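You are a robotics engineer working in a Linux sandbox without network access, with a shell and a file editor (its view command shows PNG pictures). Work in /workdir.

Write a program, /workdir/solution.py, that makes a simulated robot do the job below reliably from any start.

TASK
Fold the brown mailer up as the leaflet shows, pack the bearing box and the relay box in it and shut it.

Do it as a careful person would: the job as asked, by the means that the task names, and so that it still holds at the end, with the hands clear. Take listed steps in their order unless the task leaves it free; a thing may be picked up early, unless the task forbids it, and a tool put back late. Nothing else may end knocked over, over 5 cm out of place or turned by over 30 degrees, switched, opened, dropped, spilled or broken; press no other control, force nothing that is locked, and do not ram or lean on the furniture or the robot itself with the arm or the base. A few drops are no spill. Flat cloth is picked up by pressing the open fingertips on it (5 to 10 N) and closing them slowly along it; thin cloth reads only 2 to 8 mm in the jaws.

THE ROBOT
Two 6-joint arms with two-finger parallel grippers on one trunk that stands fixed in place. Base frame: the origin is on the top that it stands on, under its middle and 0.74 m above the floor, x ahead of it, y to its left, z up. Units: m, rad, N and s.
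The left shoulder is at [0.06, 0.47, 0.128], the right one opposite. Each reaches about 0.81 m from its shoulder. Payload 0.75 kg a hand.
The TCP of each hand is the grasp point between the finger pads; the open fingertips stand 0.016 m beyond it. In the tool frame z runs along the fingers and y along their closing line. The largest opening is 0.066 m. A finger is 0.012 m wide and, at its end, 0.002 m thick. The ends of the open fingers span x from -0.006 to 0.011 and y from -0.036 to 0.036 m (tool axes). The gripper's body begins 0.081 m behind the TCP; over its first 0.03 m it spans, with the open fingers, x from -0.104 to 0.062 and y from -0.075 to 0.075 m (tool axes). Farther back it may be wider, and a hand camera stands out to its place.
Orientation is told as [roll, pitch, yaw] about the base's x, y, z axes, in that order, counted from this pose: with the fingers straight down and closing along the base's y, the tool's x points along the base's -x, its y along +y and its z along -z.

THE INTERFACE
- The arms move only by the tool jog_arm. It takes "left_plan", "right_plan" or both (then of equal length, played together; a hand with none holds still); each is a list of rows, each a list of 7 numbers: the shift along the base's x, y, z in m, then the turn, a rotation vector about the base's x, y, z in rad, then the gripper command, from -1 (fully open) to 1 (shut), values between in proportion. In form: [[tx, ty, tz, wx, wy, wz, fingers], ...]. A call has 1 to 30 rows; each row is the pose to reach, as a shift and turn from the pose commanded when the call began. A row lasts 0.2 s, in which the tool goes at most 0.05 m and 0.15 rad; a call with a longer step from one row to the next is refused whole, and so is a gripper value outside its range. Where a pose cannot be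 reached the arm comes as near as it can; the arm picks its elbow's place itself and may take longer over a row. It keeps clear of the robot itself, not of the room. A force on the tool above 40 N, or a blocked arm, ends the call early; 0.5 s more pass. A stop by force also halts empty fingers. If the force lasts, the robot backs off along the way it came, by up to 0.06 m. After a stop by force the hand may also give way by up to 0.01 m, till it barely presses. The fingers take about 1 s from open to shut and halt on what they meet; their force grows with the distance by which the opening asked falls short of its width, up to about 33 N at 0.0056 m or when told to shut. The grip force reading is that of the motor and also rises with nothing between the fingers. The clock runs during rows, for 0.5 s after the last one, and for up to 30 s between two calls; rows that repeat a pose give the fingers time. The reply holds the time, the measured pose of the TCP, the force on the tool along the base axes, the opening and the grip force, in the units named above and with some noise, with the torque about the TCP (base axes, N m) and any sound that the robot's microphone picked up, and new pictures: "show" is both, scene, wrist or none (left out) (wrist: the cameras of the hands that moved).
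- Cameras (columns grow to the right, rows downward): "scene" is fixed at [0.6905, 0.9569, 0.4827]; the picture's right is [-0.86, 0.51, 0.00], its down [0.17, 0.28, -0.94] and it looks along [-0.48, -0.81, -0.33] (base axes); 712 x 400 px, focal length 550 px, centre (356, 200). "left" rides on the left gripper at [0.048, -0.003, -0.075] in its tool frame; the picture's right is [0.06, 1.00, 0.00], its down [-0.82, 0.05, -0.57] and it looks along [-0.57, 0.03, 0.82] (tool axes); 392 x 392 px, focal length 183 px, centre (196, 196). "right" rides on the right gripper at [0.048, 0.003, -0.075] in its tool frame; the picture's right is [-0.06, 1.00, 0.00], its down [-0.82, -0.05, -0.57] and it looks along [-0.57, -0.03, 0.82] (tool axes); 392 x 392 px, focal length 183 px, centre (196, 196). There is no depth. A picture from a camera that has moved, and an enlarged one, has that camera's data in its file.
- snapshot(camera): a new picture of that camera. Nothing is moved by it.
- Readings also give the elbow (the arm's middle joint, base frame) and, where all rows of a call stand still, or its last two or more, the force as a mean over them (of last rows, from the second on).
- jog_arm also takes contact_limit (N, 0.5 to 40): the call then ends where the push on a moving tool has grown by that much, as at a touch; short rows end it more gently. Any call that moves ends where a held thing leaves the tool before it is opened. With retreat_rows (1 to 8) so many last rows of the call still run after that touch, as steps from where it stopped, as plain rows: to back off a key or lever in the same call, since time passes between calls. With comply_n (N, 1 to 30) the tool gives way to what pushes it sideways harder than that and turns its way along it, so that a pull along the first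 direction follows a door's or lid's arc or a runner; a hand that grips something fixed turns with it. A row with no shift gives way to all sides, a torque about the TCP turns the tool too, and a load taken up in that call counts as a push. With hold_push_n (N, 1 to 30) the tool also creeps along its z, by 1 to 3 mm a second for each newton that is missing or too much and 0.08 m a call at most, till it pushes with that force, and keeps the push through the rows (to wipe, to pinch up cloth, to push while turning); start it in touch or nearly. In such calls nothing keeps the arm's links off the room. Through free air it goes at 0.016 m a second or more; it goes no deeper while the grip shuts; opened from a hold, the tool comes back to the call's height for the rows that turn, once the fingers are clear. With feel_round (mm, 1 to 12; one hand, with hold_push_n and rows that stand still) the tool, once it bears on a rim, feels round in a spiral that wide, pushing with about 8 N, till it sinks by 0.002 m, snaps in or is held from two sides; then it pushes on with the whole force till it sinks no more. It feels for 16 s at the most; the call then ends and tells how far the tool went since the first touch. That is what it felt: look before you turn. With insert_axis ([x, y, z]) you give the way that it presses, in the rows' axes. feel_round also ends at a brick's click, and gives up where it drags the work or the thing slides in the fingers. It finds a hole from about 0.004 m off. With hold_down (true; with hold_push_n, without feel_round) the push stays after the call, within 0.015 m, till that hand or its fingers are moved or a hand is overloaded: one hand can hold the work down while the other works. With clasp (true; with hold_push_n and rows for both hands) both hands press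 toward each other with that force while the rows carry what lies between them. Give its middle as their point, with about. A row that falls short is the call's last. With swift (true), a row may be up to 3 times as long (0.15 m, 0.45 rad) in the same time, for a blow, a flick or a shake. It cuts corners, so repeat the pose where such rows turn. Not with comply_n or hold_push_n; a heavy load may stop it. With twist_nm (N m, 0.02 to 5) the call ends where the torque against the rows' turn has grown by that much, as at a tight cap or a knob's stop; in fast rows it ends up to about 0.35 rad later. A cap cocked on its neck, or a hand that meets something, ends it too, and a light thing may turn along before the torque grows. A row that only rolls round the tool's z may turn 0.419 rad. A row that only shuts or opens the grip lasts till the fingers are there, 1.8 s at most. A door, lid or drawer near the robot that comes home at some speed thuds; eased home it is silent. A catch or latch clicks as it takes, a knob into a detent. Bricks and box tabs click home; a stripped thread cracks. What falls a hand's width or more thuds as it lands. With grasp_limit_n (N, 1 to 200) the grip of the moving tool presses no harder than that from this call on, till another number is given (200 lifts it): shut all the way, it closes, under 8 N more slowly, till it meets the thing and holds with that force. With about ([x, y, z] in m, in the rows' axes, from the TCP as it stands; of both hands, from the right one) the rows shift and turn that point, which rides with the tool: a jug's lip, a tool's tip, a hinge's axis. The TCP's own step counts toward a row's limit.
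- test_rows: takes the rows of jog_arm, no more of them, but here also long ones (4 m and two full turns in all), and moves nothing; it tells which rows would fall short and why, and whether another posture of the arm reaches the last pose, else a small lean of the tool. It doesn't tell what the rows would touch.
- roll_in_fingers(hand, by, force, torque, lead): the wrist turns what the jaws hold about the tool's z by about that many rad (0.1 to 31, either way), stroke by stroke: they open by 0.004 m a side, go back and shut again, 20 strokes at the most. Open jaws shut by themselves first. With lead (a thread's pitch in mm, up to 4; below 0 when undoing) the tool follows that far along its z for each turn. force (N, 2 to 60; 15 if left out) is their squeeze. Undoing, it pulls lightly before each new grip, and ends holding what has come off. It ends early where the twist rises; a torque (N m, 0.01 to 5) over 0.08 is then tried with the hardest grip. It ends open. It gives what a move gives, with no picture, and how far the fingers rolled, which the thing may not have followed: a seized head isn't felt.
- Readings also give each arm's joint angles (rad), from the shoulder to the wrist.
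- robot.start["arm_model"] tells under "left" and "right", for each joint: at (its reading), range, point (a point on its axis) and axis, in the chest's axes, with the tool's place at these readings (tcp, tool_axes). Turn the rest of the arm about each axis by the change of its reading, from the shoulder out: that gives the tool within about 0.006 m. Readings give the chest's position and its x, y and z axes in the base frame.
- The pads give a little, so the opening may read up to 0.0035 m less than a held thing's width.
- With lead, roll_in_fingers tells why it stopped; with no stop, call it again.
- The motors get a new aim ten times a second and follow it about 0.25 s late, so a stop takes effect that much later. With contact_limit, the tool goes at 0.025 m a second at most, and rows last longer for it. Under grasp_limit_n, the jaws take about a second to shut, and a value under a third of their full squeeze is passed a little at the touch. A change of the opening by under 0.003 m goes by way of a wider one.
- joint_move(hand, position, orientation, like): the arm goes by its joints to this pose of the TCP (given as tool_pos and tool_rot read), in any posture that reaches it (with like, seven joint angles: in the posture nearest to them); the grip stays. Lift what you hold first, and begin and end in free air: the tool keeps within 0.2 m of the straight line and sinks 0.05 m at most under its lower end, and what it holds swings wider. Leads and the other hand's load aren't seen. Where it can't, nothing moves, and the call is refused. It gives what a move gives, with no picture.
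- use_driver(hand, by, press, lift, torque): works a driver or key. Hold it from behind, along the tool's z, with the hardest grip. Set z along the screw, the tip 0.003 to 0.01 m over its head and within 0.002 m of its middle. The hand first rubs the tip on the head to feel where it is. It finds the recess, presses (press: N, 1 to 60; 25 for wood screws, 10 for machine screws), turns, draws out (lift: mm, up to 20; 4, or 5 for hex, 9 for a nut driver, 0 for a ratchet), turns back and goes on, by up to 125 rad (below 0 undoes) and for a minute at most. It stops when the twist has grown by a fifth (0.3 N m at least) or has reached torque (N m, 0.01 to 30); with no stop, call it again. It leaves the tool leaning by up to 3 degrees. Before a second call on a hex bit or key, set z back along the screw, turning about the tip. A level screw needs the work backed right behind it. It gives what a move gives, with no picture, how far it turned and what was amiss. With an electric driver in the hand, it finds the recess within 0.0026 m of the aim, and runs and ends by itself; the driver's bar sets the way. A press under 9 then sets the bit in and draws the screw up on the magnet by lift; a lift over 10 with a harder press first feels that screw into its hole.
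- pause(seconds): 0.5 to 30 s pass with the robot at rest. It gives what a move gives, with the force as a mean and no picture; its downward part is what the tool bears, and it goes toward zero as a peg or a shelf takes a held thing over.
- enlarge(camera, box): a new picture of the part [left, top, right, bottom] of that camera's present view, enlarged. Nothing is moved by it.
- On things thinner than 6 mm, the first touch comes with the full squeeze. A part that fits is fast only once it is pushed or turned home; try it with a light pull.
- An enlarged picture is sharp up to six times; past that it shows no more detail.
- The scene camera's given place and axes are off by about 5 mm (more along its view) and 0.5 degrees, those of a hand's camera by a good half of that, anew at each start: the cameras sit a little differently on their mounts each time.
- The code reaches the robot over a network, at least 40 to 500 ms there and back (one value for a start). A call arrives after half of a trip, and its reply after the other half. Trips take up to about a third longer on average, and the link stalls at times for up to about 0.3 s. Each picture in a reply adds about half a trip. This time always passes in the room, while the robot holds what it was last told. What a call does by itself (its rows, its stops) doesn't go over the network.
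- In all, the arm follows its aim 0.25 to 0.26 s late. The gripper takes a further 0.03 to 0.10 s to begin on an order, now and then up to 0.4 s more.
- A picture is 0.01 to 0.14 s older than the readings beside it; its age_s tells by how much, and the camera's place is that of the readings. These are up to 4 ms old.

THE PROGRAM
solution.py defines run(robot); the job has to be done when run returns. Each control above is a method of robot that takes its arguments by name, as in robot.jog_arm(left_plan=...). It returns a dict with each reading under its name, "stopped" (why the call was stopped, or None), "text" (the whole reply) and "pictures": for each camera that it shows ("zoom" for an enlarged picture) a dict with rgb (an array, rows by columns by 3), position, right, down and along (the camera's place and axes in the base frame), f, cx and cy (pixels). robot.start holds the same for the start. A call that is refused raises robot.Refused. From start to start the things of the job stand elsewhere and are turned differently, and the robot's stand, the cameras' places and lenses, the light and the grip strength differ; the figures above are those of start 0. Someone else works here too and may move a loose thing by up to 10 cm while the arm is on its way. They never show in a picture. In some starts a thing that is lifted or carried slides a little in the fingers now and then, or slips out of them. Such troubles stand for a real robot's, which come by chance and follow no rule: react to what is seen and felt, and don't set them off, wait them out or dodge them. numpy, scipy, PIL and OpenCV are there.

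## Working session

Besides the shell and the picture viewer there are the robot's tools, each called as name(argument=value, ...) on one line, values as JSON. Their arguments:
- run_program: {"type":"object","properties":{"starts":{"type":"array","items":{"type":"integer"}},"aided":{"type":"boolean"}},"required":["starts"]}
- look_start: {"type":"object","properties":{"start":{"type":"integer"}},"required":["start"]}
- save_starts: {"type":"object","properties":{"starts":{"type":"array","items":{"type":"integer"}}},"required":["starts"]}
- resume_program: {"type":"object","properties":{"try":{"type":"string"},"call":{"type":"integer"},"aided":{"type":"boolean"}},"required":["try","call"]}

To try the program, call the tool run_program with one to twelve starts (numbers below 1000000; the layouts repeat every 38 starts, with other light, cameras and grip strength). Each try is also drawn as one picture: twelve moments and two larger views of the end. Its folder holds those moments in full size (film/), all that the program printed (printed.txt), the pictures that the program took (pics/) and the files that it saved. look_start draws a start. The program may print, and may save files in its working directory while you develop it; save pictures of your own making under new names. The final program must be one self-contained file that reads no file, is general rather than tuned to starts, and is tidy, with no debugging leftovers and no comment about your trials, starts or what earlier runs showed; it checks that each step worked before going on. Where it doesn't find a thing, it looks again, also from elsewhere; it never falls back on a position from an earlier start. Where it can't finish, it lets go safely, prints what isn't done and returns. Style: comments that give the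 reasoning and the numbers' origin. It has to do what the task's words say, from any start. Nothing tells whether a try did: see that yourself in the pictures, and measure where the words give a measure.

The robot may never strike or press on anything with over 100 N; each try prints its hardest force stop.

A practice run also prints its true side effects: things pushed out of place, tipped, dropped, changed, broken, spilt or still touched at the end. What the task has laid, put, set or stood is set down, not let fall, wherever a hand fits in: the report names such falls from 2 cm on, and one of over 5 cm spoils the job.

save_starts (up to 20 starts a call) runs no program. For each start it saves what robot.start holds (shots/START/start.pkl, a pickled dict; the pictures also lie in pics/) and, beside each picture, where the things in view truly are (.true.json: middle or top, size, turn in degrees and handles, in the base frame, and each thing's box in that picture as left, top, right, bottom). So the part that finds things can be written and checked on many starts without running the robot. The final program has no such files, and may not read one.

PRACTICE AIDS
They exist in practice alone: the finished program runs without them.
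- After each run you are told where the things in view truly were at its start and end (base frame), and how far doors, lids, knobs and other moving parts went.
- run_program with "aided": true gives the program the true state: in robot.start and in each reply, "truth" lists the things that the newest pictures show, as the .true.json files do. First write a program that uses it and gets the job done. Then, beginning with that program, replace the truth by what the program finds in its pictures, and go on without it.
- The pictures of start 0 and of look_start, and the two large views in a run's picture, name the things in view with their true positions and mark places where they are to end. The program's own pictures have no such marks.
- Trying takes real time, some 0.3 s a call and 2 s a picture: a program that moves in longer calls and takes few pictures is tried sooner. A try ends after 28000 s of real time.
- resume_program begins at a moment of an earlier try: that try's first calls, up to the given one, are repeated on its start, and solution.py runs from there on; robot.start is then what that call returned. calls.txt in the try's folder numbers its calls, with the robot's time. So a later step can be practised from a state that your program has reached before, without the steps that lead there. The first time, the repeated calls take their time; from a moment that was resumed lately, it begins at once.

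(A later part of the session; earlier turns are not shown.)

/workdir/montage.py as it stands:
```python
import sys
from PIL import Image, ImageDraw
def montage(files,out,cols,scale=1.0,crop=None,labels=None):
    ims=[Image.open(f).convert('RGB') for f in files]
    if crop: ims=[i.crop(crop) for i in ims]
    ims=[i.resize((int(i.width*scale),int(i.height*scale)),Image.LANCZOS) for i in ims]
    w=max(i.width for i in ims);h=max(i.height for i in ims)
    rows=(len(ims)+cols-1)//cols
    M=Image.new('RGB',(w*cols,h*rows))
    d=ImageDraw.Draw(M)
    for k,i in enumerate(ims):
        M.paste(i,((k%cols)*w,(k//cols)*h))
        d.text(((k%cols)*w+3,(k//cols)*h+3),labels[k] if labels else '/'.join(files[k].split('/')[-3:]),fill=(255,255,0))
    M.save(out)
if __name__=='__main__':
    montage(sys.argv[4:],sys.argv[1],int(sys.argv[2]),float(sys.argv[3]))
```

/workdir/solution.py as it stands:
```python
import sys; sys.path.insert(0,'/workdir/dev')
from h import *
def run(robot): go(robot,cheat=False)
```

```bash
cd /workdir && ls && ls runs | tail -10 && wc -l src/*.py && cat mk.sh show.sh && cat dev/h.py
```

```text
dev
mk.sh
montage.py
ortho.py
pics
runs
shots
show.sh
solution.py
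src
src_066
start0
064_start9
065_start3
066_start14
066_start18
066_start3
066_start9
067_start0
067_start3
067_start5
067_start9
  212 src/p1_geo.py
  281 src/p2_see.py
  362 src/p3_move.py
  695 src/p4_job.py
 1550 total
cd /workdir; cat src/p[1-4]*.py > dev/sol.py; python3 -m py_compile dev/sol.py
cat > /workdir/solution.py <<F
import sys; sys.path.insert(0,'/workdir/dev')
from h import *
def run(robot): go(robot,$1)
F
cd /workdir; N=${1:-$(ls runs | tail -1 | cut -c1-3)}; date; for R in runs/${N}_*; do echo "## $R"; cat $R/out.txt; echo; done
python3 montage.py pics/m1.png 2 0.8 $(for R in runs/${N}_*; do ls $R/pics/*zoom.png | tail -1; done)
import sys,pickle,glob,time,traceback
import sol
from sol import *
np.set_printoptions(precision=1,suppress=True,linewidth=200)
TN={'front wall':'front','back wall':'back','lid':'lid','tuck flap':'flap'}
for a,b in(('right','+'),('left','-')):
    for c,d in(('front ear','front ear'),('back ear','back ear'),('lid wing','wing'),('outer wall','outer'),('wall top','top'),('inner wall','inner')): TN[a+' '+c]=d+b
def sh(k): return k.replace('ront ','').replace('ack e','e')
class Dev(Job):
    cheat=False
    def __init__(s,robot):
        s.n=0;s.tang={};s.things={};s.shown={};s.Mt=None;s.pics={};s.note(robot.start);s.Ms=s.Mt;super().__init__(robot)
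    def __getstate__(s): return {k:v for k,v in s.__dict__.items() if k not in('robot','r')}
    def note(s,r):
        if 'truth' not in r: return
        s.fresh=[]
        for t in r['truth']:
            n=t['name'].replace('brown mailer ','')
            if n in TN: s.tang[TN[n]]=t['now'];s.fresh.append(TN[n])
            else: s.things[n]=t
            if n=='brown mailer': s.Mt=on_table(t['centre'][0]*1e3,t['centre'][1]*1e3,t['yaw']);s.tilt=t.get('tilt')
    def call(s,c,**k):
        r=super().call(c,**k);s.n+=1;s.note(r)
        extra=[l for l in r['text'].split('\n') if not l.startswith(('left_','right_','chest','time_s','stops so far','hardest')) and 'joints allow' not in l] if c in('jog_arm','pause') else []
        st=[f for f in traceback.extract_stack() if f.filename.endswith('sol.py') and f.name not in('go','play','call','<lambda>')]
        w='/'.join('%s:%d'%(f.name,f.lineno) for f in st[-2:])
        if extra and not re.search('click, click|roll_side.*left the tool',w+str(extra)): s.k=getattr(s,'k',0)+1;s.k<9 and print('  !!',s.n,w,[e[:90] for e in extra])
        if c in('jog_arm','pause'):
            s.t=r['time_s'];F=s.mailer.frame;o=[]
            for a in s.arms:
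                if a.name+'_plan' in k:
                    p=a.goal_of(a.actual,F).place;q=a.goal_of(a.aim,F).place
                    o.append('%s%s e%s F%s w%.0f'%(a.mark,p.round().astype(int),(p-q).round().astype(int),(np.array(r[a.name+'_force'])@F[:3,:3]*[a.side,1,1]).round().astype(int),a.width))
                    if a.joints[1]<-.27: print('  posture',s.n,w,a.joints[1].round(2))
            ch=' '.join('%s=%.0f'%(sh(n),v) for n,v in s.tang.items() if abs(v-s.shown.get(n,0))>=1.5 and not s.shown.update({n:v}))
            if s.Mt is not None:
                D=inverse(s.Ms)@s.Mt
                if norm(D[:2,3])>1.9 or abs(yaw_of(D))>1.1 or s.tilt: ch+=' dM(%.0f %.0f %.0f) t%s'%(*D[:2,3],yaw_of(D),s.tilt);s.Ms=s.Mt
            print(s.n,w,*o,'|',ch,*['!!']*len(extra),file=LOG)
        else: s.pics[k['camera']]=list(r['pictures'].values())[0]
        return r
    def hand_view(s,arm):
        v=super().hand_view(arm);v.src=(s.pics[arm.name],v.camera,v.tone,s.other(arm).hulls()[:1]);return v
    def scene_view(s,m=None):
        v=super().scene_view(m);v.src=(s.pics['scene'],v.camera,v.tone,s.left.hulls()+s.right.hulls());return v
def go(robot,src=None,first=0,last=99,cheat=False,fn=None):
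    global LOG
    sys.stdout=open('out.txt','w',buffering=1);LOG=open('log.txt','w',buffering=1)
    if src:
        import os
        c=[pickle.load(open(f,'rb')) for f in glob.glob('/workdir/runs/%s/state_%02d_*'%(src,first-1))]
        j=min(c,key=lambda j:norm(j.left.reading[:3,3]-np.array(robot.start['left_tool_pos'])*1e3)+norm(j.right.reading[:3,3]-np.array(robot.start['right_tool_pos'])*1e3)+abs(j.t-robot.start['time_s']))
        j.robot=robot;j.note(robot.start)
        for a in j.arms: a.read(robot.start)
    else: j=Dev(robot)
    m0,f0=sol.match,sol.find_item
    def match(views,guess,expected,*a):
        t=time.process_time();m,q=m0(views,guess,expected,*a);t=time.process_time()-t
        pickle.dump(dict(views=[v.src for v in views],guess=guess,expected=expected,args=a,Mt=j.Mt,tang=dict(j.tang),est=m,D=getattr(j,'D',None)),open('look_%03d.pkl'%j.n,'wb'))
        o='look %d q%.2f %.0fs M(%.0f %.0f %.0f) '%(j.n,q,t,*m.frame[:2,3],yaw_of(m.frame))+' '.join('%s=%.0f'%(sh(n),m.angles[n]) for n in expected)
        if j.Mt is not None:
            D=inverse(j.D@j.Mt)@m.frame
            o+=' err(%.1f %.1f %.1f) '%(*D[:2,3],yaw_of(D))+' '.join('%s:%.0f/%.0f'%(sh(n),m.angles[n],v) for n,v in j.tang.items() if abs(v-m.angles[n])>3.5)
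            if cheat:
                if norm(D[:2,3])>2.5 or abs(yaw_of(D))>1.3: m=Mailer(j.D@j.Mt,m.angles)
                m=m.folded({n:(v if abs(v)>1 else 0) for n,v in j.tang.items()});q=1
        print(o,file=LOG);return m,q
    def find_item(view,item,zone,*a):
        r=f0(view,item,zone,*a);t=j.things.get(item.name)
        pickle.dump(dict(view=view.src,item=item,args=a,true=t),open('item_%03d.pkl'%j.n,'wb'))
        print('item',j.n,item.name[:5],r and 'm%.1f %s %.0f'%r,t and r and 'err %s %.0f'%(r.place-j.D[:2,3]-np.array(t['centre'][:2])*1e3,wrap(r.yaw-t['yaw'],90)),t and t['centre'],t and t.get('tilt') or '',file=LOG)
        return r
    sol.match=match;sol.find_item=find_item
    if fn: return fn(j)
    for i,(name,f) in enumerate(j.steps()):
        if not first<=i<=last: continue
        print('==',i,name,file=LOG)
        try: f()
        except Exception as e:
            print('FAILED',i,name,j.n,repr(e))
            if not isinstance(e,Failed): traceback.print_exc(file=sys.stdout)
            j.scene_view();return
        if i==0 and j.Mt is not None:
            j.D=pose(np.eye(3),j.mailer.frame[:3,3]-j.Mt[:3,3]);print('cal',j.D[:2,3],'%.1f'%wrap(yaw_of(j.mailer.frame)-yaw_of(j.Mt)),*[x for a in j.arms for x in((a.offsets*1e3).round().astype(int),a.mount[:3,3])])
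        j.wait(.5);pickle.dump(j,open('state_%02d_%d.pkl'%(i,j.n),'wb'));print('ok%d@%d'%(i,j.n),end=' ',flush=True)
    if last>50: j.withdraw()
    j.scene_view();print('DONE t=%.0f'%j.t)
```

```bash
cd /workdir && cat src/p1_geo.py src/p3_move.py
```

```text
"""Fold the roll-end mailer, pack the two small boxes in it and shut it.

Inside this file lengths are in mm, angles in degrees and forces in N, except
for the arms' joint angles (rad). The mailer's frame has its origin on the table
under the middle of the floor, x along the floor and y toward the lid. Of two
like parts, "+" is the one at +x, which the left hand works on.

Card springs back by about half of a fold, or by 0.4 of it if the fold is held
for 10 to 20 s. So a panel that has to stand by itself is folded far past square.
"""
import re
from collections import namedtuple

import cv2
import numpy as np
from scipy.optimize import least_squares
from scipy.spatial.transform import Rotation


class Failed(Exception):
    """A step did not work and cannot be put right."""


# ------------------------------------------------------------------ geometry

X_AXIS, Y_AXIS, Z_AXIS = np.eye(3)


def sin(angle):
    return np.sin(np.radians(angle))


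def cos(angle):
    return np.cos(np.radians(angle))


def norm(vectors):
    return np.linalg.norm(vectors, axis=-1)


def unit(vectors):
    return vectors / (norm(vectors)[..., None] + 1e-9)


def wrap(angle, period=360):
    return (angle + period / 2) % period - period / 2


def turn(vector):
    """Rotation matrix of a rotation vector in rad."""
    return cv2.Rodrigues(np.array(vector, float))[0]


def turn_between(start, end):
    """Rotation vector in rad that takes one pose's axes to another's."""
    return Rotation.from_matrix(end[:3, :3] @ start[:3, :3].T).as_rotvec()


def pose(axes, place):
    result = np.eye(4)
    result[:3, :3], result[:3, 3] = axes, place
    return result


def inverse(frame):
    return pose(frame[:3, :3].T, -frame[:3, :3].T @ frame[:3, 3])


def carry(frame, points):
    return np.asarray(points) @ frame[:3, :3].T + frame[:3, 3]


def hinge(point, vector):
    """Turn by a rotation vector in rad about an axis through a point."""
    axes = turn(vector)
    return pose(axes, point - axes @ point)


def on_table(x, y, yaw):
    return pose(turn(Z_AXIS * np.radians(yaw)), [x, y, 0])


def yaw_of(frame):
    return np.degrees(np.arctan2(frame[1, 0], frame[0, 0]))


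def lifted(points, z=0.0):
    points = np.asarray(points, float)
    return np.concatenate([points, np.zeros_like(points[..., :1]) + z], axis=-1)


def grid(*ranges):
    return np.stack(np.meshgrid(*ranges, indexing="ij"), -1).reshape(-1, len(ranges))


# ---------------------------------------------------------------- the mailer

HALF_CARD = 1.5
Panel = namedtuple("Panel", "parent point axis outline")


def make_panels():
    """The flat blank, measured from pictures. A positive angle folds inward."""
    def whole(half):
        return half + [(-x, y) for x, y in half[::-1]]

    table = {
        "floor": (None, (0, 0), (1, 0), whole([(93.3, -54), (93.3, 54)])),
        "front": ("floor", (0, -54), (-1, 0), whole(
            [(4, -103.2), (8, -106), (11, -113.5), (90, -113.5), (90, -54)])),
        "back": ("floor", (0, 54), (1, 0), whole([(90, 54), (90, 113)])),
        "lid": ("back", (0, 113), (1, 0), whole([(82.3, 113), (82.3, 218)])),
        "flap": ("lid", (0, 218), (1, 0), whole(
            [(78, 218), (78, 249), (76.5, 257), (72, 264.5), (65, 269.5), (56, 271.5)])),
    }
    sided = {
        "front ear": ("front", 90, [(90, -57.5), (90, -111.5), (116, -110), (140.7, -96),
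                                    (140.7, -61.5), (136.7, -57.5)]),
        "back ear": ("back", 90, [(90, 57.5), (136.7, 57.5), (140.7, 61.5), (140.7, 95.5),
                                  (116, 109.5), (90, 111)]),
        "wing": ("lid", 82.3, [(82.3, 116), (90, 117), (101, 121.8), (112, 130.5), (123, 144),
                               (133, 160), (133, 194), (82.3, 212)]),
        "outer": ("floor", 93.3, [(93.3, -54.5), (102, -55.7), (152.3, -55.7), (152.3, 55.7),
                                  (102, 55.7), (93.3, 54.5)]),
        "top": ("outer", 152.3, [(152.3, -51.8), (159.1, -51.5), (159.1, 51.5), (152.3, 51.8)]),
        "inner": ("top", 159.1, [(159.1, -51.5), (217.5, -48.6), (217.5, -40), (220.5, -38),
                                 (220.5, -19), (217.5, -17), (217.5, 17), (220.5, 19),
                                 (220.5, 38), (217.5, 40), (217.5, 48.6), (159.1, 51.5)]),
    }
    for side, mark in ((1, "+"), (-1, "-")):
        for name, (parent, x, outline) in sided.items():
            table[name + mark] = (parent + mark if parent in sided else parent, (side * x, 0),
                                  (0, -side), [(side * u, v) for u, v in outline][::side])
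    return {name: Panel(row[0], *map(lifted, row[1:])) for name, row in table.items()}


PANELS = make_panels()
NAMES = list(PANELS)
PARENT = np.array([NAMES.index(p.parent or "floor") for p in PANELS.values()])


def rides_on(name, root):
    return name is not None and (name == root or rides_on(PANELS[name].parent, root))


RIDES = np.array([[rides_on(name, root) for name in NAMES] for root in NAMES])


def make_chart():
    """Which panel covers each square mm of the flat blank (-1: none)."""
    chart = np.full((601, 601), -1, np.int16)
    for number, panel in enumerate(PANELS.values()):
        cv2.fillPoly(chart, [np.round(panel.outline[:, :2] + 300).astype(np.int32)], number)
    return chart


CHART = make_chart()


def panel_at(points):
    cells = np.clip(np.round(points[..., :2] + 300), 0, 600).astype(int)
    return CHART[cells[..., 1], cells[..., 0]]


def make_rim(spacing=5):
    """Points along all panel edges: place, outward normal, panel, crease (0: cut edge)."""
    rows = []
    for number, panel in enumerate(PANELS.values()):
        for a, b in zip(panel.outline, np.roll(panel.outline, -1, 0)):
            normal = np.cross(unit(b - a), Z_AXIS)
            count = int(norm(b - a) // spacing)
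            for share in (np.arange(count) + 0.5) / max(count, 1):
                point = a + (b - a) * share
                other = panel_at(point + 1.6 * normal)
                joined = other >= 0 and (PARENT[other] == number or PARENT[number] == other)
                rows.append((point, normal, number, max(number, other) if joined else 0))
    return map(np.array, zip(*rows))


RIM_POINT, RIM_NORMAL, RIM_PANEL, RIM_CREASE = make_rim()


class Mailer:
    """Where the mailer is believed to lie, and how far each crease is folded."""

    def __init__(self, frame, angles=None):
        self.frame = frame
        self.angles = dict(angles or dict.fromkeys(NAMES, 0.0))

    def folded(self, changes):
        return Mailer(self.frame, {**self.angles, **changes})

    def shifted(self, x, y, yaw):
        place = self.frame[:2, 3] + (x, y)
        return Mailer(on_table(*place, yaw_of(self.frame) + yaw), self.angles)

    def panel_frames(self):
        """For each panel, the map from the flat blank's middle layer to the base frame."""
        frames = {None: self.frame @ pose(np.eye(3), Z_AXIS * HALF_CARD)}
        for name, panel in PANELS.items():
            fold = hinge(panel.point, panel.axis * np.radians(self.angles[name]))
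            frames[name] = frames[panel.parent] @ fold
        return np.array([frames[name] for name in NAMES])

    def outlines(self):
        return [carry(frame, panel.outline)
                for frame, panel in zip(self.panel_frames(), PANELS.values())]

    @property
    def lid_slope(self):
        """How far the lid stands open: 0 when shut, 90 when upright."""
        return 180 - self.angles["back"] - self.angles["lid"]


# -------------------------------------------------------------------- moving

NO_PUSH = (0, 0, 0)
OPEN = 66


class Goal(namedtuple("Goal", "x y z spin out back gap finger push",
                      defaults=(0, 0, 0, OPEN, 0, NO_PUSH))):
    """A pose of the fingertips, told for the left hand; the right hand mirrors it in x.

    At spin 0 the jaws close along y, at 90 along x. The hand leans away from the
    mailer's middle by out and toward the lid by back. finger says which point is
    meant: 0 is between the fingertips; 1 is the front (spin 0) or outer (spin 90)
    fingertip and -1 the other one. push is the force to exert there.
    """

    def but(self, **changes):
        return self._replace(**changes)

    def by(self, x=0, y=0, z=0, **changes):
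        return self._replace(x=self.x + x, y=self.y + y, z=self.z + z, **changes)

    def toward(self, other, share):
        return Goal(*(a + (np.asarray(b) - a) * share for a, b in zip(self, other)))

    @property
    def place(self):
        return np.array(self[:3], float)

    @property
    def axes(self):
        return Rotation.from_euler("XYZ", [-self.back, self.out, self.spin], True).as_matrix()

    @property
    def point(self):
        """The point that is meant, in tool axes: the fingertips end 16 mm beyond the TCP."""
        return np.array([2.5, self.finger * self.gap / 2, 16])


def leaning(axes):
    back, out, spin = Rotation.from_matrix(axes).as_euler("XYZ", True)
    return dict(spin=wrap(spin - 40) + 40, out=out, back=-back)


class Arm:
    """One arm's kinematics, with its sag, friction and softness made up for."""

    JOINTS = [0, 1, 3, 4, 5, 6]                              # the third reading is no joint
    SAG = np.array([0, 2.8, 2, 12, 8, 0]) * 1e-3             # rad per N m of own weight
    FRICTION = np.array([3, 9, 8, 4.5, 4.7, 3.5]) * 1e-3     # rad by which a joint trails
    SOFTNESS = np.array([20, 3.8, 4, 16, 26, 100]) * 1e-3    # rad per N m of load
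    BACKMOST = -0.22    # rad; a wall can stand so near that the upper arm meets it at -0.3

    def __init__(self, start, name):
        self.name, self.side, self.mark = name, *((1, "+") if name == "left" else (-1, "-"))
        model = start["arm_model"][name]
        chest = pose(np.array(start["chest axes"]).T, np.array(start["chest position"]) * 1000)
        self.zero = np.array(model["at"])[self.JOINTS]
        self.range = np.array(model["range"])[self.JOINTS]
        self.points = carry(chest, np.array(model["point"])[self.JOINTS] * 1000)
        self.axes = unit(np.array(model["axis"])[self.JOINTS] @ chest[:3, :3].T)
        axes = Rotation.from_matrix(chest[:3, :3] @ np.array(model["tool_axes"]).T).as_matrix()
        self.tool = pose(axes, carry(chest, np.array(model["tcp"]) * 1000))
        self.offsets, self.mount = np.zeros(6), np.eye(4)    # found by Rig.calibrate
        self.goal = Goal(0, 0, 0)
        self.read(start)
        self.rest()
        self.commanded = self.forward(self.joints - 0.8 * self.sag(self.joints))[0]

    def forward(self, joints):
        """The tool's pose, and each joint's point and axis."""
        frame, points, axes = np.eye(4), [], []
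        for point, axis, angle in zip(self.points, self.axes, joints - self.zero):
            points.append(carry(frame, point))
            axes.append(frame[:3, :3] @ axis)
            frame = frame @ hinge(point, axis * angle)
        return frame @ self.tool, np.array(points), np.array(axes)

    def solve(self, target, joints):
        for _ in range(40):
            tool, points, axes = self.forward(joints)
            error = np.r_[(target - tool)[:3, 3] / 1000, turn_between(tool, target)]
            if abs(error).max() < 1e-5:
                break
            slopes = np.c_[np.cross(axes, tool[:3, 3] - points) / 1000, axes]
            step = np.linalg.solve(slopes @ slopes.T + 1e-6 * np.eye(6), slopes @ error)
            joints = joints + step * min(1, 0.4 / abs(step).max())
        return joints

    def sag(self, joints):
        tool, points, axes = self.forward(joints)
        masses = ((1, 0.8, 0.3 * points[1] + 0.7 * points[2]), (2, 0.75, (points[2] + points[4]) / 2),
                  (5, 0.9, points[4] + 90 * tool[:3, 2] - 10 * tool[:3, 0]))
        return self.SAG * sum((np.cross(centre - points, -9.81e-3 * kg * Z_AXIS) * axes).sum(1)
                              * (np.arange(6) <= link) for link, kg, centre in masses)

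    def read(self, reply):
        axes = Rotation.from_euler("xyz", reply[self.name + "_tool_rot"]).as_matrix() * (-1, 1, -1)
        self.reading = pose(axes, np.array(reply[self.name + "_tool_pos"]) * 1000)
        coarse = np.array(reply[self.name + "_joint angles"])[self.JOINTS]
        fine = self.solve(self.reading, coarse)
        self.joints = fine if abs(fine - coarse).max() < 0.02 else coarse
        self.width = reply[self.name + "_grip_width"] * 1000
        self.actual = self.forward(self.joints + self.offsets)[0]

    def rest(self):
        """Take the place where the hand is as its aim."""
        self.aim, self.aimed_joints = self.actual, self.joints
        self.goal = self.goal.but(push=NO_PUSH)
        self.lead, self.bias = np.zeros(6), np.zeros(3)

    def pose_of(self, goal, frame):
        flip = np.array([self.side, 1, 1])
        axes = flip[:, None] * goal.axes * (1, -self.side, -1)
        return frame @ pose(axes, goal.place * flip - axes @ (goal.point * (1, self.side, 1)))

    def goal_of(self, tool, frame, **changes):
        goal, flip, local = self.goal.but(**changes), np.array([self.side, 1, 1]), inverse(frame) @ tool
        x, y, z = carry(local, goal.point * (1, self.side, 1)) * flip
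        axes = flip[:, None] * local[:3, :3] * (1, -self.side, -1)
        return goal.but(x=x, y=y, z=z, **leaning(axes))

    def hulls(self):
        """Corners of boxes round the gripper, the wrist and the forearm."""
        points, cube = self.forward(self.joints + self.offsets)[1], grid(*[(-35, 35)] * 3)
        body = np.r_[grid((-104, 62), (-75, 75), (-81, -150)), grid((0,), (-36, 36), (16,))]
        links = ((carry(self.actual, (0, 0, -150)), points[4]), (points[4], points[2]))
        return [carry(self.actual, body)] + [np.r_[a + cube, b + cube] for a, b in links]

    def command(self, goal, frame):
        """The pose to ask for so that the fingertips truly reach the goal and push there."""
        for _ in range(6):
            self.goal, self.aim = goal, self.pose_of(goal, frame)
            target = pose(self.aim[:3, :3], self.aim[:3, 3] + self.bias)
            joints = self.solve(target, self.aimed_joints + self.offsets) - self.offsets
            # Leaning the hand inward brings the upper arm forward, about degree for degree.
            strain = np.degrees(self.BACKMOST - joints[1])
            if strain < 0.3:
                break
            goal = goal.but(out=goal.out - min(20, strain))
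        joints = np.clip(joints, self.range[:, 0] + 0.05, self.range[:, 1] - 0.05)
        self.lead = np.clip(self.lead + 5 * (joints - self.aimed_joints), -self.FRICTION, self.FRICTION)
        self.aimed_joints = joints
        tool, points, axes = self.forward(joints + self.offsets)
        force = frame[:3, :3] @ np.multiply(goal.push, (self.side, 1, 1))
        levers = (carry(tool, goal.point * (1, self.side, 1)) - points) / 1000
        torques = (np.cross(levers, force) * axes).sum(1)
        return self.forward(joints + self.lead - self.sag(joints) + self.SOFTNESS * torques)[0]


# Where the mailer is worked on: between the arms, its lid toward the robot, and
# just far enough out for a hand that leans back by 57 degrees to clear the mast.
BENCH = on_table(210, 0, 90)
HOME = Goal(160, -10, 130, out=15)    # clear of the mailer in any shape, and in full view of it


class Rig:
    """The two arms and the cameras, and what is believed about the mailer."""

    def __init__(self, robot):
        self.robot = robot
        self.arms = self.left, self.right = Arm(robot.start, "left"), Arm(robot.start, "right")
        self.scene = View(robot.start["pictures"]["scene"], camera_pose(robot.start["pictures"]["scene"]))
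        self.mailer = Mailer(BENCH)
        self.tones, self.views, self.clicks = {}, [], 0

    def other(self, arm):
        return self.right if arm is self.left else self.left

    def call(self, control, **arguments):
        reply = getattr(self.robot, control)(**arguments)
        self.clicks += sum(line.count("click") for line in reply["text"].splitlines()
                           if line.startswith("heard"))
        if "left_tool_pos" in reply:
            for arm in self.arms:
                arm.read(reply)
        return reply

    def wait(self, seconds):
        self.call("pause", seconds=seconds)

    def here(self, arm, frame=None, **changes):
        """The hand's last goal, moved to where the fingertips have really got."""
        frame = self.mailer.frame if frame is None else frame
        x, y, z = arm.goal_of(arm.actual, frame).place
        return arm.goal_of(arm.aim, frame).but(x=x, y=y, z=z, **changes)

    def go(self, plans, speed=125, dwell=0, trim=0, frame=None, **options):
        """Move hands through their goals at speed mm/s; False if something stopped them.

        dwell is the number of rows (0.2 s) to stay at the end. With trim, that share
        of the error left at the end is taken off the moves that follow.
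        """
        frame = self.mailer.frame if frame is None else frame
        paths = {}
        for arm, goals in plans.items():
            goals, paths[arm] = [goals] if isinstance(goals, Goal) else goals, []
            last = arm.goal_of(arm.aim, frame, finger=goals[0].finger)
            for goal in goals:
                # A row takes at most 7.5 degrees, 14 mm of opening and 8 N.
                count = int(0.999 * max(
                    norm(goal.place - last.place) * 5 / speed, abs(goal.gap - last.gap) / 14,
                    norm(np.subtract(goal[3:6], last[3:6])) / 7.5,
                    norm(np.subtract(goal.push, last.push)) / 8)) + 1
                paths[arm] += [last.toward(goal, (k + 1) / count) for k in range(count)]
                last = goal
        count = max(map(len, paths.values())) + dwell
        rows = [{arm: (arm.command(path[min(k, len(path) - 1)], frame), arm.goal.gap)
                 for arm, path in paths.items()} for k in range(count)]
        arrived = self.play(rows, options)
        for arm in plans:
            if arrived:
                arm.bias = np.clip(arm.bias + trim * (arm.aim - arm.actual)[:3, 3], -25, 25)
        return arrived

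    def play(self, rows, options):
        """Send rows, each {arm: (pose, opening)}, in calls of 30."""
        while rows:
            rows = self.in_short_steps(rows)
            batch, plans = rows[:30], {}
            for arm in batch[0]:
                plans[arm.name + "_plan"] = [
                    np.r_[(row[arm][0] - arm.commanded)[:3, 3] / 1000,
                          turn_between(arm.commanded, row[arm][0]),
                          np.clip(1 - 2 * row[arm][1] / OPEN, -1, 1)].round(6).tolist() for row in batch]
            reply = self.call("jog_arm", **plans, **options)
            if not reply["stopped"] and "out of reach" not in reply["text"]:
                for arm in batch[0]:
                    arm.commanded = batch[-1][arm][0]
                rows = rows[30:]
                continue
            standing = {arm: (arm.commanded, arm.goal.gap) for arm in self.arms}
            for arm in self.arms:
                arm.commanded = arm.reading
            # A panel that gives way between the jaws is reported as a lost hold: carry on.
            lost = re.search(r"row (\d+).*left the tool", reply["text"])
            if not lost:
                for arm in self.arms:
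                    arm.rest()
                return False
            rows = [{**standing, **row} for row in rows[min(int(lost[1]), len(rows) - 1):]]
        return True

    @staticmethod
    def in_short_steps(rows):
        """Split every step that exceeds the interface's 50 mm or 0.15 rad."""
        result, last = [], {arm: arm.commanded for arm in rows[0]}
        for row in rows:
            moves = {arm: (turn_between(last[arm], row[arm][0]), (row[arm][0] - last[arm])[:3, 3])
                     for arm in row}
            count = int(max(max(norm(spin) / 0.147, norm(shift) / 49) for spin, shift in moves.values())) + 1
            for share in np.arange(1, count + 1) / count:
                result.append({arm: (pose(turn(spin * share) @ last[arm][:3, :3],
                                          last[arm][:3, 3] + shift * share), row[arm][1])
                               for arm, (spin, shift) in moves.items()})
            last = {arm: row[arm][0] for arm in row}
        return result

    def press(self, goals, force, frame=None):
        """Set fingertips down on a surface and press; the joints' give sets the force."""
        self.go({arm: [goal.by(z=30), goal.by(z=8)] for arm, goal in goals.items()}, trim=0.6, frame=frame)
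        self.go({arm: [goal.by(z=1), goal.but(push=(0, 0, -8))] for arm, goal in goals.items()},
                20, frame=frame)
        self.go({arm: self.here(arm, frame, push=force) for arm in goals}, frame=frame)

    def lift(self, arms, height=40, frame=None):
        """Take the push off first, or the hand's spring would flick the work away."""
        eased = {arm: self.here(arm, frame, push=NO_PUSH) for arm in arms}
        self.go({arm: [goal, goal.by(z=height)] for arm, goal in eased.items()}, frame=frame)

    def hand_view(self, arm):
        picture = self.call("snapshot", camera=arm.name)["pictures"][arm.name]
        camera = arm.actual @ inverse(arm.reading) @ camera_pose(picture) @ arm.mount
        return View(picture, camera, self.tones.get(arm.name), self.other(arm).hulls()[:1])

    def scene_view(self, middle=None):
        """The scene camera, enlarged to 0.9 mm a pixel like a hand's camera."""
        middle = carry(self.mailer.frame, (0, 30, 60)) if middle is None else middle
        half = np.array([320, 180]) * self.scene.focal / norm(middle - self.scene.camera[:3, 3])
        half = np.minimum(half, self.scene.centre)
        pixel = np.clip(self.scene.project(middle), half, 2 * self.scene.centre - half)
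        box = [int(value) for value in (*(pixel - half), *(pixel + half))]
        picture = self.call("enlarge", camera="scene", box=box)["pictures"]["zoom"]
        hulls = self.left.hulls() + self.right.hulls()
        return View(picture, self.scene.camera, self.tones.get("scene"), hulls)

    def stand_back(self, arms):
        self.go({arm: HOME for arm in arms}, 175, dwell=1, trim=0.5, frame=BENCH)

    def look(self, arms, expected=None, move=True):
        """Update the belief. expected gives (lowest, likely, highest) for creases that moved."""
        expected = expected or {}
        guess = self.mailer.folded({name: angles[1] for name, angles in expected.items()})
        if move:
            self.stand_back(arms)
        for _ in range(3):
            self.views = [self.hand_view(arm) for arm in arms] + [self.scene_view()]
            mailer, agreement = near = match(self.views, guess, expected, 0)
            if agreement < 0.38 or norm((mailer.frame - guess.frame)[:2, 3]) > 12:
                # Someone may have moved it.
                mailer, agreement = max(near, match(self.views, guess, expected, 150), key=lambda m: m[1])
            if agreement > 0.3:
                self.mailer = mailer
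                return mailer.angles
            self.go({arm: self.here(arm).by(z=25) for arm in arms}, dwell=1)
        raise Failed("the mailer was not found in the expected shape")

    def calibrate(self):
        """Find the blank, and from views of it the arms' joint offsets and the cameras' mounts."""
        for attempt in range(3):
            self.go({arm: Goal(170, 30 - 40 * attempt, 170) for arm in self.arms}, dwell=1, frame=BENCH)
            self.tones = {}
            views = [self.hand_view(arm) for arm in self.arms] + [self.scene_view(BENCH[:3, 3])]
            self.tones = {name: view.tone for name, view in zip(("left", "right", "scene"), views)}
            self.mailer = scan_place(views, Mailer(on_table(190, 0, 0)), 125 + 50 * attempt, 180)
            shots = []
            for goal in (Goal(170, 0, 130, 70, 5, -10), Goal(130, 30, 100, 40, 25, 15), Goal(150, 20, 120),
                         Goal(130, 0, 80, -35, 20, -20), Goal(150, 10, 110, -70, 15, 5), HOME):
                self.go({arm: goal for arm in self.arms}, dwell=1, trim=0.5, frame=BENCH)
                for arm in self.arms:
                    view = self.hand_view(arm)
                    on_tool = inverse(arm.actual) @ view.camera @ inverse(arm.mount)
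                    shots.append((arm, arm.joints, on_tool, view))
            self.fit_arms(shots, (15, 0.06))
            if self.fit_arms(shots, (4, 0.015)):
                view = self.scene_view()
                fit_camera(view, self.mailer, (6, 0.012))
                self.scene.camera = view.camera
                return
            for arm in self.arms:
                arm.offsets, arm.mount = np.zeros(6), np.eye(4)
        raise Failed("the flat mailer was not found")

    def fit_arms(self, shots, doubt):
        """One round of the calibration; True if most views agree on the result."""
        blank, seen = self.mailer, []
        for arm, joints, on_tool, view in shots:
            if fit_camera(view, blank, doubt).mean() > 0.3:
                edges = find_edges(view, blank, 3)
                seen.append((arm, joints, on_tool, view.camera, edges.points[::4], edges.slopes[::4]))
        # The errors to expect: joint offsets, mount shift, mount turn; then the blank's place.
        scale = np.array(([0.015] * 3 + [0.05] * 3 + [2] * 3 + [0.005] * 3) * 2 + [15, 15, 3])

        def misfit(state):
            values = state * scale
            for arm, own in zip(self.arms, values[:24].reshape(2, 12)):
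                arm.offsets, arm.mount = own[:6], pose(turn(own[9:]), own[6:9])
            self.mailer = blank.shifted(*values[24:])
            moved, errors = self.mailer.frame @ inverse(blank.frame), [state]
            for arm, joints, on_tool, camera, points, slopes in seen:
                model = arm.forward(joints + arm.offsets)[0] @ on_tool @ arm.mount
                errors.append(((carry(camera @ inverse(model) @ moved, points) - points) * slopes).sum(1))
            return np.concatenate(errors)

        errors = misfit(least_squares(misfit, np.zeros(27), loss="soft_l1", max_nfev=30).x)
        for arm, joints, on_tool, view in shots:
            view.camera = arm.forward(joints + arm.offsets)[0] @ on_tool @ arm.mount
        for arm in self.arms:
            arm.aim = arm.actual = arm.forward(arm.joints + arm.offsets)[0]
        return len(seen) >= len(shots) - 2 and errors.std() < 1.5
```

```bash
cd /workdir && cat src/p2_see.py
```

```text
# -------------------------------------------------------------------- seeing

def camera_pose(picture):
    axes = np.array([picture["right"], picture["down"], picture["along"]]).T
    return pose(Rotation.from_matrix(axes).as_matrix(), np.array(picture["position"]) * 1000)


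class View:
    """One picture, its camera's pose, and its pixels sorted into card, robot and the rest."""

    def __init__(self, picture, camera, tone=None, hulls=()):
        self.camera, self.focal = camera, picture["f"]
        self.centre = np.array([picture["cx"], picture["cy"]]) - 0.5
        rgb = picture["rgb"].astype(np.float32) + 4
        self.colour = np.log(cv2.GaussianBlur(rgb, (0, 0), 0.6))
        red, green, blue = cv2.split(cv2.GaussianBlur(rgb, (0, 0), 1.1))
        self.redness, self.blueness = np.log(red / green), np.log(blue / green)
        self.tone = tone or self.card_tone(green)
        redness, blueness, bright = self.tone
        self.redness -= redness
        self.blueness -= blueness
        # Card is 0.11 to 0.16 redder than table and walls; the robot has a third of its light.
        self.card = (abs(self.redness - 0.04) < 0.1) & (abs(self.blueness + 0.05) < 0.25)
        self.card &= green > 0.2 * bright
        # Its lit faces look like the table, so the hulls round the arms are left out as well.
        robot = np.uint8(green < 0.5 * bright)
        for hull in hulls:
            cv2.fillConvexPoly(robot, cv2.convexHull(np.int32(self.project(hull))), 1)
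        self.robot = (robot > 0) & ~self.card
        self.kinds = np.float32(np.dstack([self.card, self.robot, ~(self.card | self.robot)]))
        self.votes = cv2.resize(self.kinds[..., 0] - self.kinds[..., 2], None,
                                fx=0.25, fy=0.25, interpolation=cv2.INTER_AREA)

    def card_tone(self, green):
        """Each camera has its own cast, so the card's colour is taken from the picture."""
        lit = green > 70
        level = np.percentile(self.redness[lit], 98)
        for _ in range(4):
            card = lit & (abs(self.redness - level) < 0.05)
            level = np.median(self.redness[card])
        return level, np.median(self.blueness[card]), np.median(green[card])

    def project(self, points):
        local = (points - self.camera[:3, 3]) @ self.camera[:3, :3]
        return local[..., :2] / np.maximum(local[..., 2:], 10) * self.focal + self.centre

    def on_plane(self, pixels, z):
        rays = lifted((pixels - self.centre) / self.focal, 1) @ self.camera[:3, :3].T
        reach = (z - self.camera[2, 3]) / np.minimum(rays[..., 2:], -1e-3)
        return self.camera[:3, 3] + rays * reach

    def overlap(self, outlines):
        """Card pixels less background pixels under these polygons."""
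        mask = np.zeros(self.votes.shape, np.uint8)
        for outline in outlines:
            cv2.fillPoly(mask, [np.int32(self.project(outline) * 4 - 6)], 1, shift=4)
        return self.votes[mask > 0].sum()


def sample(image, pixels, outside):
    pixels = pixels.astype(np.float32)
    return cv2.remap(image, pixels[..., 0], pixels[..., 1], cv2.INTER_LINEAR,
                     borderMode=cv2.BORDER_CONSTANT, borderValue=outside)


def ray_hits(frames, eye, points, own):
    """How far behind each point its line of sight meets each other panel (nan: misses)."""
    axes, places = frames[:, :3, :3], frames[:, None, :3, 3]
    start, end = (eye - places) @ axes, (points - places) @ axes
    share = start[..., 2] / (start[..., 2] - end[..., 2] + 1e-9)
    numbers = np.arange(len(frames))[:, None]
    hit = (panel_at(start + (end - start) * share[..., None]) == numbers) & (numbers != own)
    return np.where(hit & (share > 0), (share - 1) * norm(points - eye), np.nan)


Edges = namedtuple("Edges", "points panels slopes offsets strengths on_card")


def find_edges(view, mailer, reach, root="floor", outline_only=False):
    """Seek, within reach pixels, the picture's edge for each rim point that should show."""
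    frames, eye = mailer.panel_frames(), view.camera[:3, 3]
    chosen = RIDES[NAMES.index(root)][RIM_PANEL]
    panels, crease = RIM_PANEL[chosen], RIM_CREASE[chosen]
    axes = frames[panels, :3, :3]
    points = np.einsum("nij,nj->ni", axes, RIM_POINT[chosen]) + frames[panels, :3, 3]
    outward = np.einsum("nij,nj->ni", axes, RIM_NORMAL[chosen])
    facing = (axes[:, :, 2] * unit(eye - points)).sum(1)
    # Inside a crease the face ends early, at the mitre; outside it runs on a little.
    bend = np.array([mailer.angles[name] for name in NAMES])[crease] * np.sign(facing)
    mitre = np.clip(np.tan(np.radians(bend) / 2), -0.6, 2)
    points += HALF_CARD * (axes[:, :, 2] * np.sign(facing)[:, None] - outward * mitre[:, None])
    pixels = view.project(points)
    along = unit(view.project(points + np.cross(axes[:, :, 2], outward)) - pixels)
    across = along[:, ::-1] * (1, -1)
    across *= np.sign(((view.project(points + outward) - pixels) * across).sum(1))[:, None]
    hidden = (ray_hits(frames, eye, points - 2 * outward, panels) < 0).any(0)
    backed = np.isfinite(ray_hits(frames, eye, points + 7 * outward, panels)).any(0)
    keep = ~hidden & (abs(facing) > 0.17) & ((crease == 0) | (abs(bend) > 40) | ~backed)
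    keep &= ~(backed & outline_only)

    # Colour profiles across the edge, in half pixels, with 6 pixels to spare at each end.
    steps = np.arange(-2 * reach - 12, 2 * reach + 13) / 2
    line = pixels[:, None] + across[:, None] * steps[:, None]
    left, middle, right = (sample(view.colour, line + k * along[:, None], 0) for k in (-2, 0, 2))
    colour = (left + middle + right) / 3
    card, robot, ground = np.moveaxis(sample(view.kinds, line, (0, 1, 0)) > 0.5, -1, 0)

    def at(profile, shift):
        return profile[:, 12 + int(2 * shift):len(steps) - 12 + int(2 * shift)]

    def jump(shift):
        return norm(at(colour, shift + 1) - at(colour, shift - 1))

    step = jump(0)
    good = (step >= jump(-0.5)) & (step > jump(0.5)) & at(card, -2.5) & ~at(robot, 6)
    good &= norm(at(colour, -2) - at(colour, -4)) < 0.5 * step + 0.04
    good &= norm(at(left - right, 0)) < 1.3 * step
    good &= at(ground, 6) | (not outline_only)
    strengths = good * np.clip((step - 0.05) / 0.08, 0, 1)
    best = (strengths * np.exp(-(steps[12:-12] / reach) ** 2)).argmax(1)
    strengths = strengths[np.arange(len(best)), best]
    centre = len(steps) // 2
    keep &= (strengths > 0) | ~(robot[:, centre - 10] | robot[:, centre + 12])
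    slopes = np.stack([((view.project(points + axis) - pixels) * across).sum(1)
                       for axis in np.eye(3)], 1)
    return Edges(*(values[keep] for values in (
        points, panels, slopes, steps[12:-12][best], strengths, ~ground[:, centre - 8])))


def evidence(views, mailer, root="floor"):
    """Edges found count for a belief; edges missed, and bare table, count against it."""
    found = [find_edges(view, mailer, 3, root) for view in views]
    return np.concatenate([e.strengths * np.exp(-(e.offsets / 3) ** 2) - 0.3 - 0.7 * ~e.on_card
                           for e in found])


def scan_angle(views, mailer, name, low, high):
    options = [mailer.folded({name: angle}) for angle in np.arange(low, high + 1, 3.0)]
    if name == "back" and mailer.lid_slope < 30:
        # A lid that is down stays down as the back wall leans.
        options = [option.folded({"lid": option.angles["lid"] + option.lid_slope - mailer.lid_slope})
                   for option in options]
    return max(options, key=lambda option: evidence(views, option, name).sum()
               - abs(option.angles[name] - mailer.angles[name]) / 20)


def scan_place(views, mailer, reach, swing):
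    """Coarse search by silhouette: a grid of 25 mm and 15 degrees, then ever finer steps."""
    local = Mailer(np.eye(4), mailer.angles).outlines()

    def score(option):
        outlines = [carry(option.frame, outline) for outline in local]
        return sum(view.overlap(outlines) for view in views)

    shifts = np.arange(-reach, reach + 1, 25)
    moves = grid(shifts, shifts, np.arange(-swing, swing + 1, 15))
    mailer = max((mailer.shifted(*move) for move in moves), key=score)
    for size in (12, 8, 5, 3):
        moves = grid(*[(0, -size, size)] * 3) * (1, 1, 0.5)
        mailer = max((mailer.shifted(*move) for move in moves), key=score)
    return mailer


def fit(views, mailer, doubts, reaches, place_doubt=(15, 15, 8), camera_doubt=(1, 0.004)):
    """Gauss-Newton fit of the model to the edges.

    Unknown are the mailer's place, the creases named in doubts and a small
    correction of each camera (mm, rad); each is tied to its first value by its doubt.
    """
    first, cameras, names = mailer, [view.camera for view in views], list(doubts)
    scale = np.r_[place_doubt, list(doubts.values()), np.tile(np.repeat(camera_doubt, 3), len(views))]
    state, head = np.zeros(len(scale)), 3 + len(names)
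    for reach in reaches:
        frames, blocks = mailer.panel_frames(), []
        for number, view in enumerate(views):
            edges = find_edges(view, mailer, reach, outline_only=reach > 5)
            block = np.zeros((len(edges.points), len(scale)))
            block[:, :2] = edges.slopes[:, :2]
            block[:, 2] = np.radians(np.cross(edges.points - mailer.frame[:3, 3], edges.slopes)[:, 2])
            for column, name in enumerate(names, 3):
                index, panel = NAMES.index(name), PANELS[name]
                moments = np.cross(edges.points - carry(frames[index], panel.point), edges.slopes)
                axis = np.radians(frames[index, :3, :3] @ panel.axis)
                block[:, column] = moments @ axis * RIDES[index][edges.panels]
            block[:, head + 6 * number:][:, :6] = -np.c_[
                edges.slopes, np.cross(edges.points - view.camera[:3, 3], edges.slopes)]
            blocks.append((block * scale, edges.offsets, edges.strengths))
        slopes, offsets, strengths = map(np.concatenate, zip(*blocks))
        step = np.zeros(len(scale))
        for spread in (reach, reach / 2, reach / 4, reach / 4):
            # Neighbouring points share their errors, so each is trusted to 1.5 pixels only.
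            weights = strengths / (1 + ((offsets - slopes @ step) / spread) ** 2) / 1.5 ** 2
            weighted = slopes.T * weights
            step = np.linalg.solve(weighted @ slopes + np.eye(len(scale)), weighted @ offsets - state)
        state += step
        values = state * scale
        mailer = first.shifted(*values[:3]).folded(
            {name: first.angles[name] + change for name, change in zip(names, values[3:])})
        for view, camera, change in zip(views, cameras, values[head:].reshape(-1, 6)):
            view.camera = pose(turn(change[3:]) @ camera[:3, :3], camera[:3, 3] + change[:3])
    return mailer


def fit_camera(view, mailer, doubt):
    """Find a camera's true pose from the flat blank; gives how well the edges then agree."""
    given, outlines = view.camera, mailer.outlines()

    def score(camera):
        view.camera = camera
        return view.overlap(outlines)

    for size in (1, 0.7, 0.5, 0.3, 0.2):
        options = [hinge(given[:3, 3], move) @ given
                   for move in grid(*[(0, -size, size)] * 3) * doubt[1]]
        view.camera = given = max(options, key=score)
    fit([view], mailer, {}, (16, 12, 8, 6, 4, 3, 3), (0.01, 0.01, 0.01), doubt)
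    return evidence([view], mailer)


def match(views, mailer, expected, reach):
    """Fit the whole model, coarse to fine; gives it and how well the best view agrees (0.7 at most)."""
    mailer = scan_place(views, mailer, reach, 45 if reach else 0)
    mailer = fit(views, mailer, dict.fromkeys(expected, 3), (10, 8, 6, 4, 3))
    for name, (low, _, high) in expected.items():
        mailer = scan_angle(views, mailer, name, low, high)
    doubts = {name: 4 if name in expected else 1.5 for name in NAMES if mailer.angles[name]}
    mailer = fit(views, mailer, doubts, (4, 3, 3, 2))
    found = [evidence([view], mailer) for view in views]
    return mailer, max(scores.sum() / max(len(scores), 150) for scores in found)


Item = namedtuple("Item", "name size hue")
ITEMS = (Item("bearing box", (48, 48, 16), "blue"), Item("relay box", (62, 36, 17), "yellow"))


def item_pixels(view, item):
    if item.hue == "blue":
        return (view.blueness > 0.55) & (view.redness < -0.42)
    return (view.blueness < -0.55) & (view.redness > -0.2)


Sighting = namedtuple("Sighting", "misfit place yaw")
SHARP = 1.8     # misfit in mm below which a box has been seen whole


def find_item(view, item, zone, floor=0.0):
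    """The best match for a small box that lies in zone (a test on places), or None.

    The white label splits its coloured top, so patches less than a box's length
    apart are joined, and the hull round them is compared with the box's outline.
    """
    mask = cv2.morphologyEx(np.uint8(item_pixels(view, item)), cv2.MORPH_OPEN, np.ones((2, 2)))
    pixels = np.argwhere(mask)[:, ::-1] - 1.0       # an even kernel shifts the mask by a pixel
    spots = view.on_plane(pixels, floor + item.size[2] * 0.7)[:, :2]
    pixels, spots = pixels[zone(spots)], spots[zone(spots)]
    corners = grid((-0.5, 0.5), (-0.5, 0.5), (0, 1)) * item.size + Z_AXIS * floor
    ways = np.c_[cos(np.arange(0, 360, 10)), sin(np.arange(0, 360, 10))].T
    matches = []
    for _ in range(5):
        if len(spots) < 20:
            break
        seeds = spots[::len(spots) // 20]
        middle = max(seeds, key=lambda seed: (norm(spots - seed) < 40).sum())
        middle = spots[norm(spots - middle) < 70].mean(0)
        near = norm(spots - middle) < 70
        extent = (pixels[near] @ ways).max(0)
        pixels, spots = pixels[~near], spots[~near]

        def misfit(place):
            # Blur takes up to 3 pixels off the coloured patches, all round.
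            excess = (view.project(carry(on_table(*place), corners)) @ ways).max(0) - extent
            return excess - np.clip(excess.mean(), 0, 3)

        best = min((least_squares(misfit, [*middle, yaw], loss="soft_l1", max_nfev=25)
                    for yaw in (0, 45, 90, 135)), key=lambda result: result.cost)
        pixel = norm(lifted(middle) - view.camera[:3, 3]) / view.focal
        matches.append(Sighting(pixel * np.sqrt(np.mean(best.fun ** 2)), best.x[:2], best.x[2]))
    return min((found for found in matches if found.misfit < 22),
               key=lambda found: found.misfit, default=None)
```

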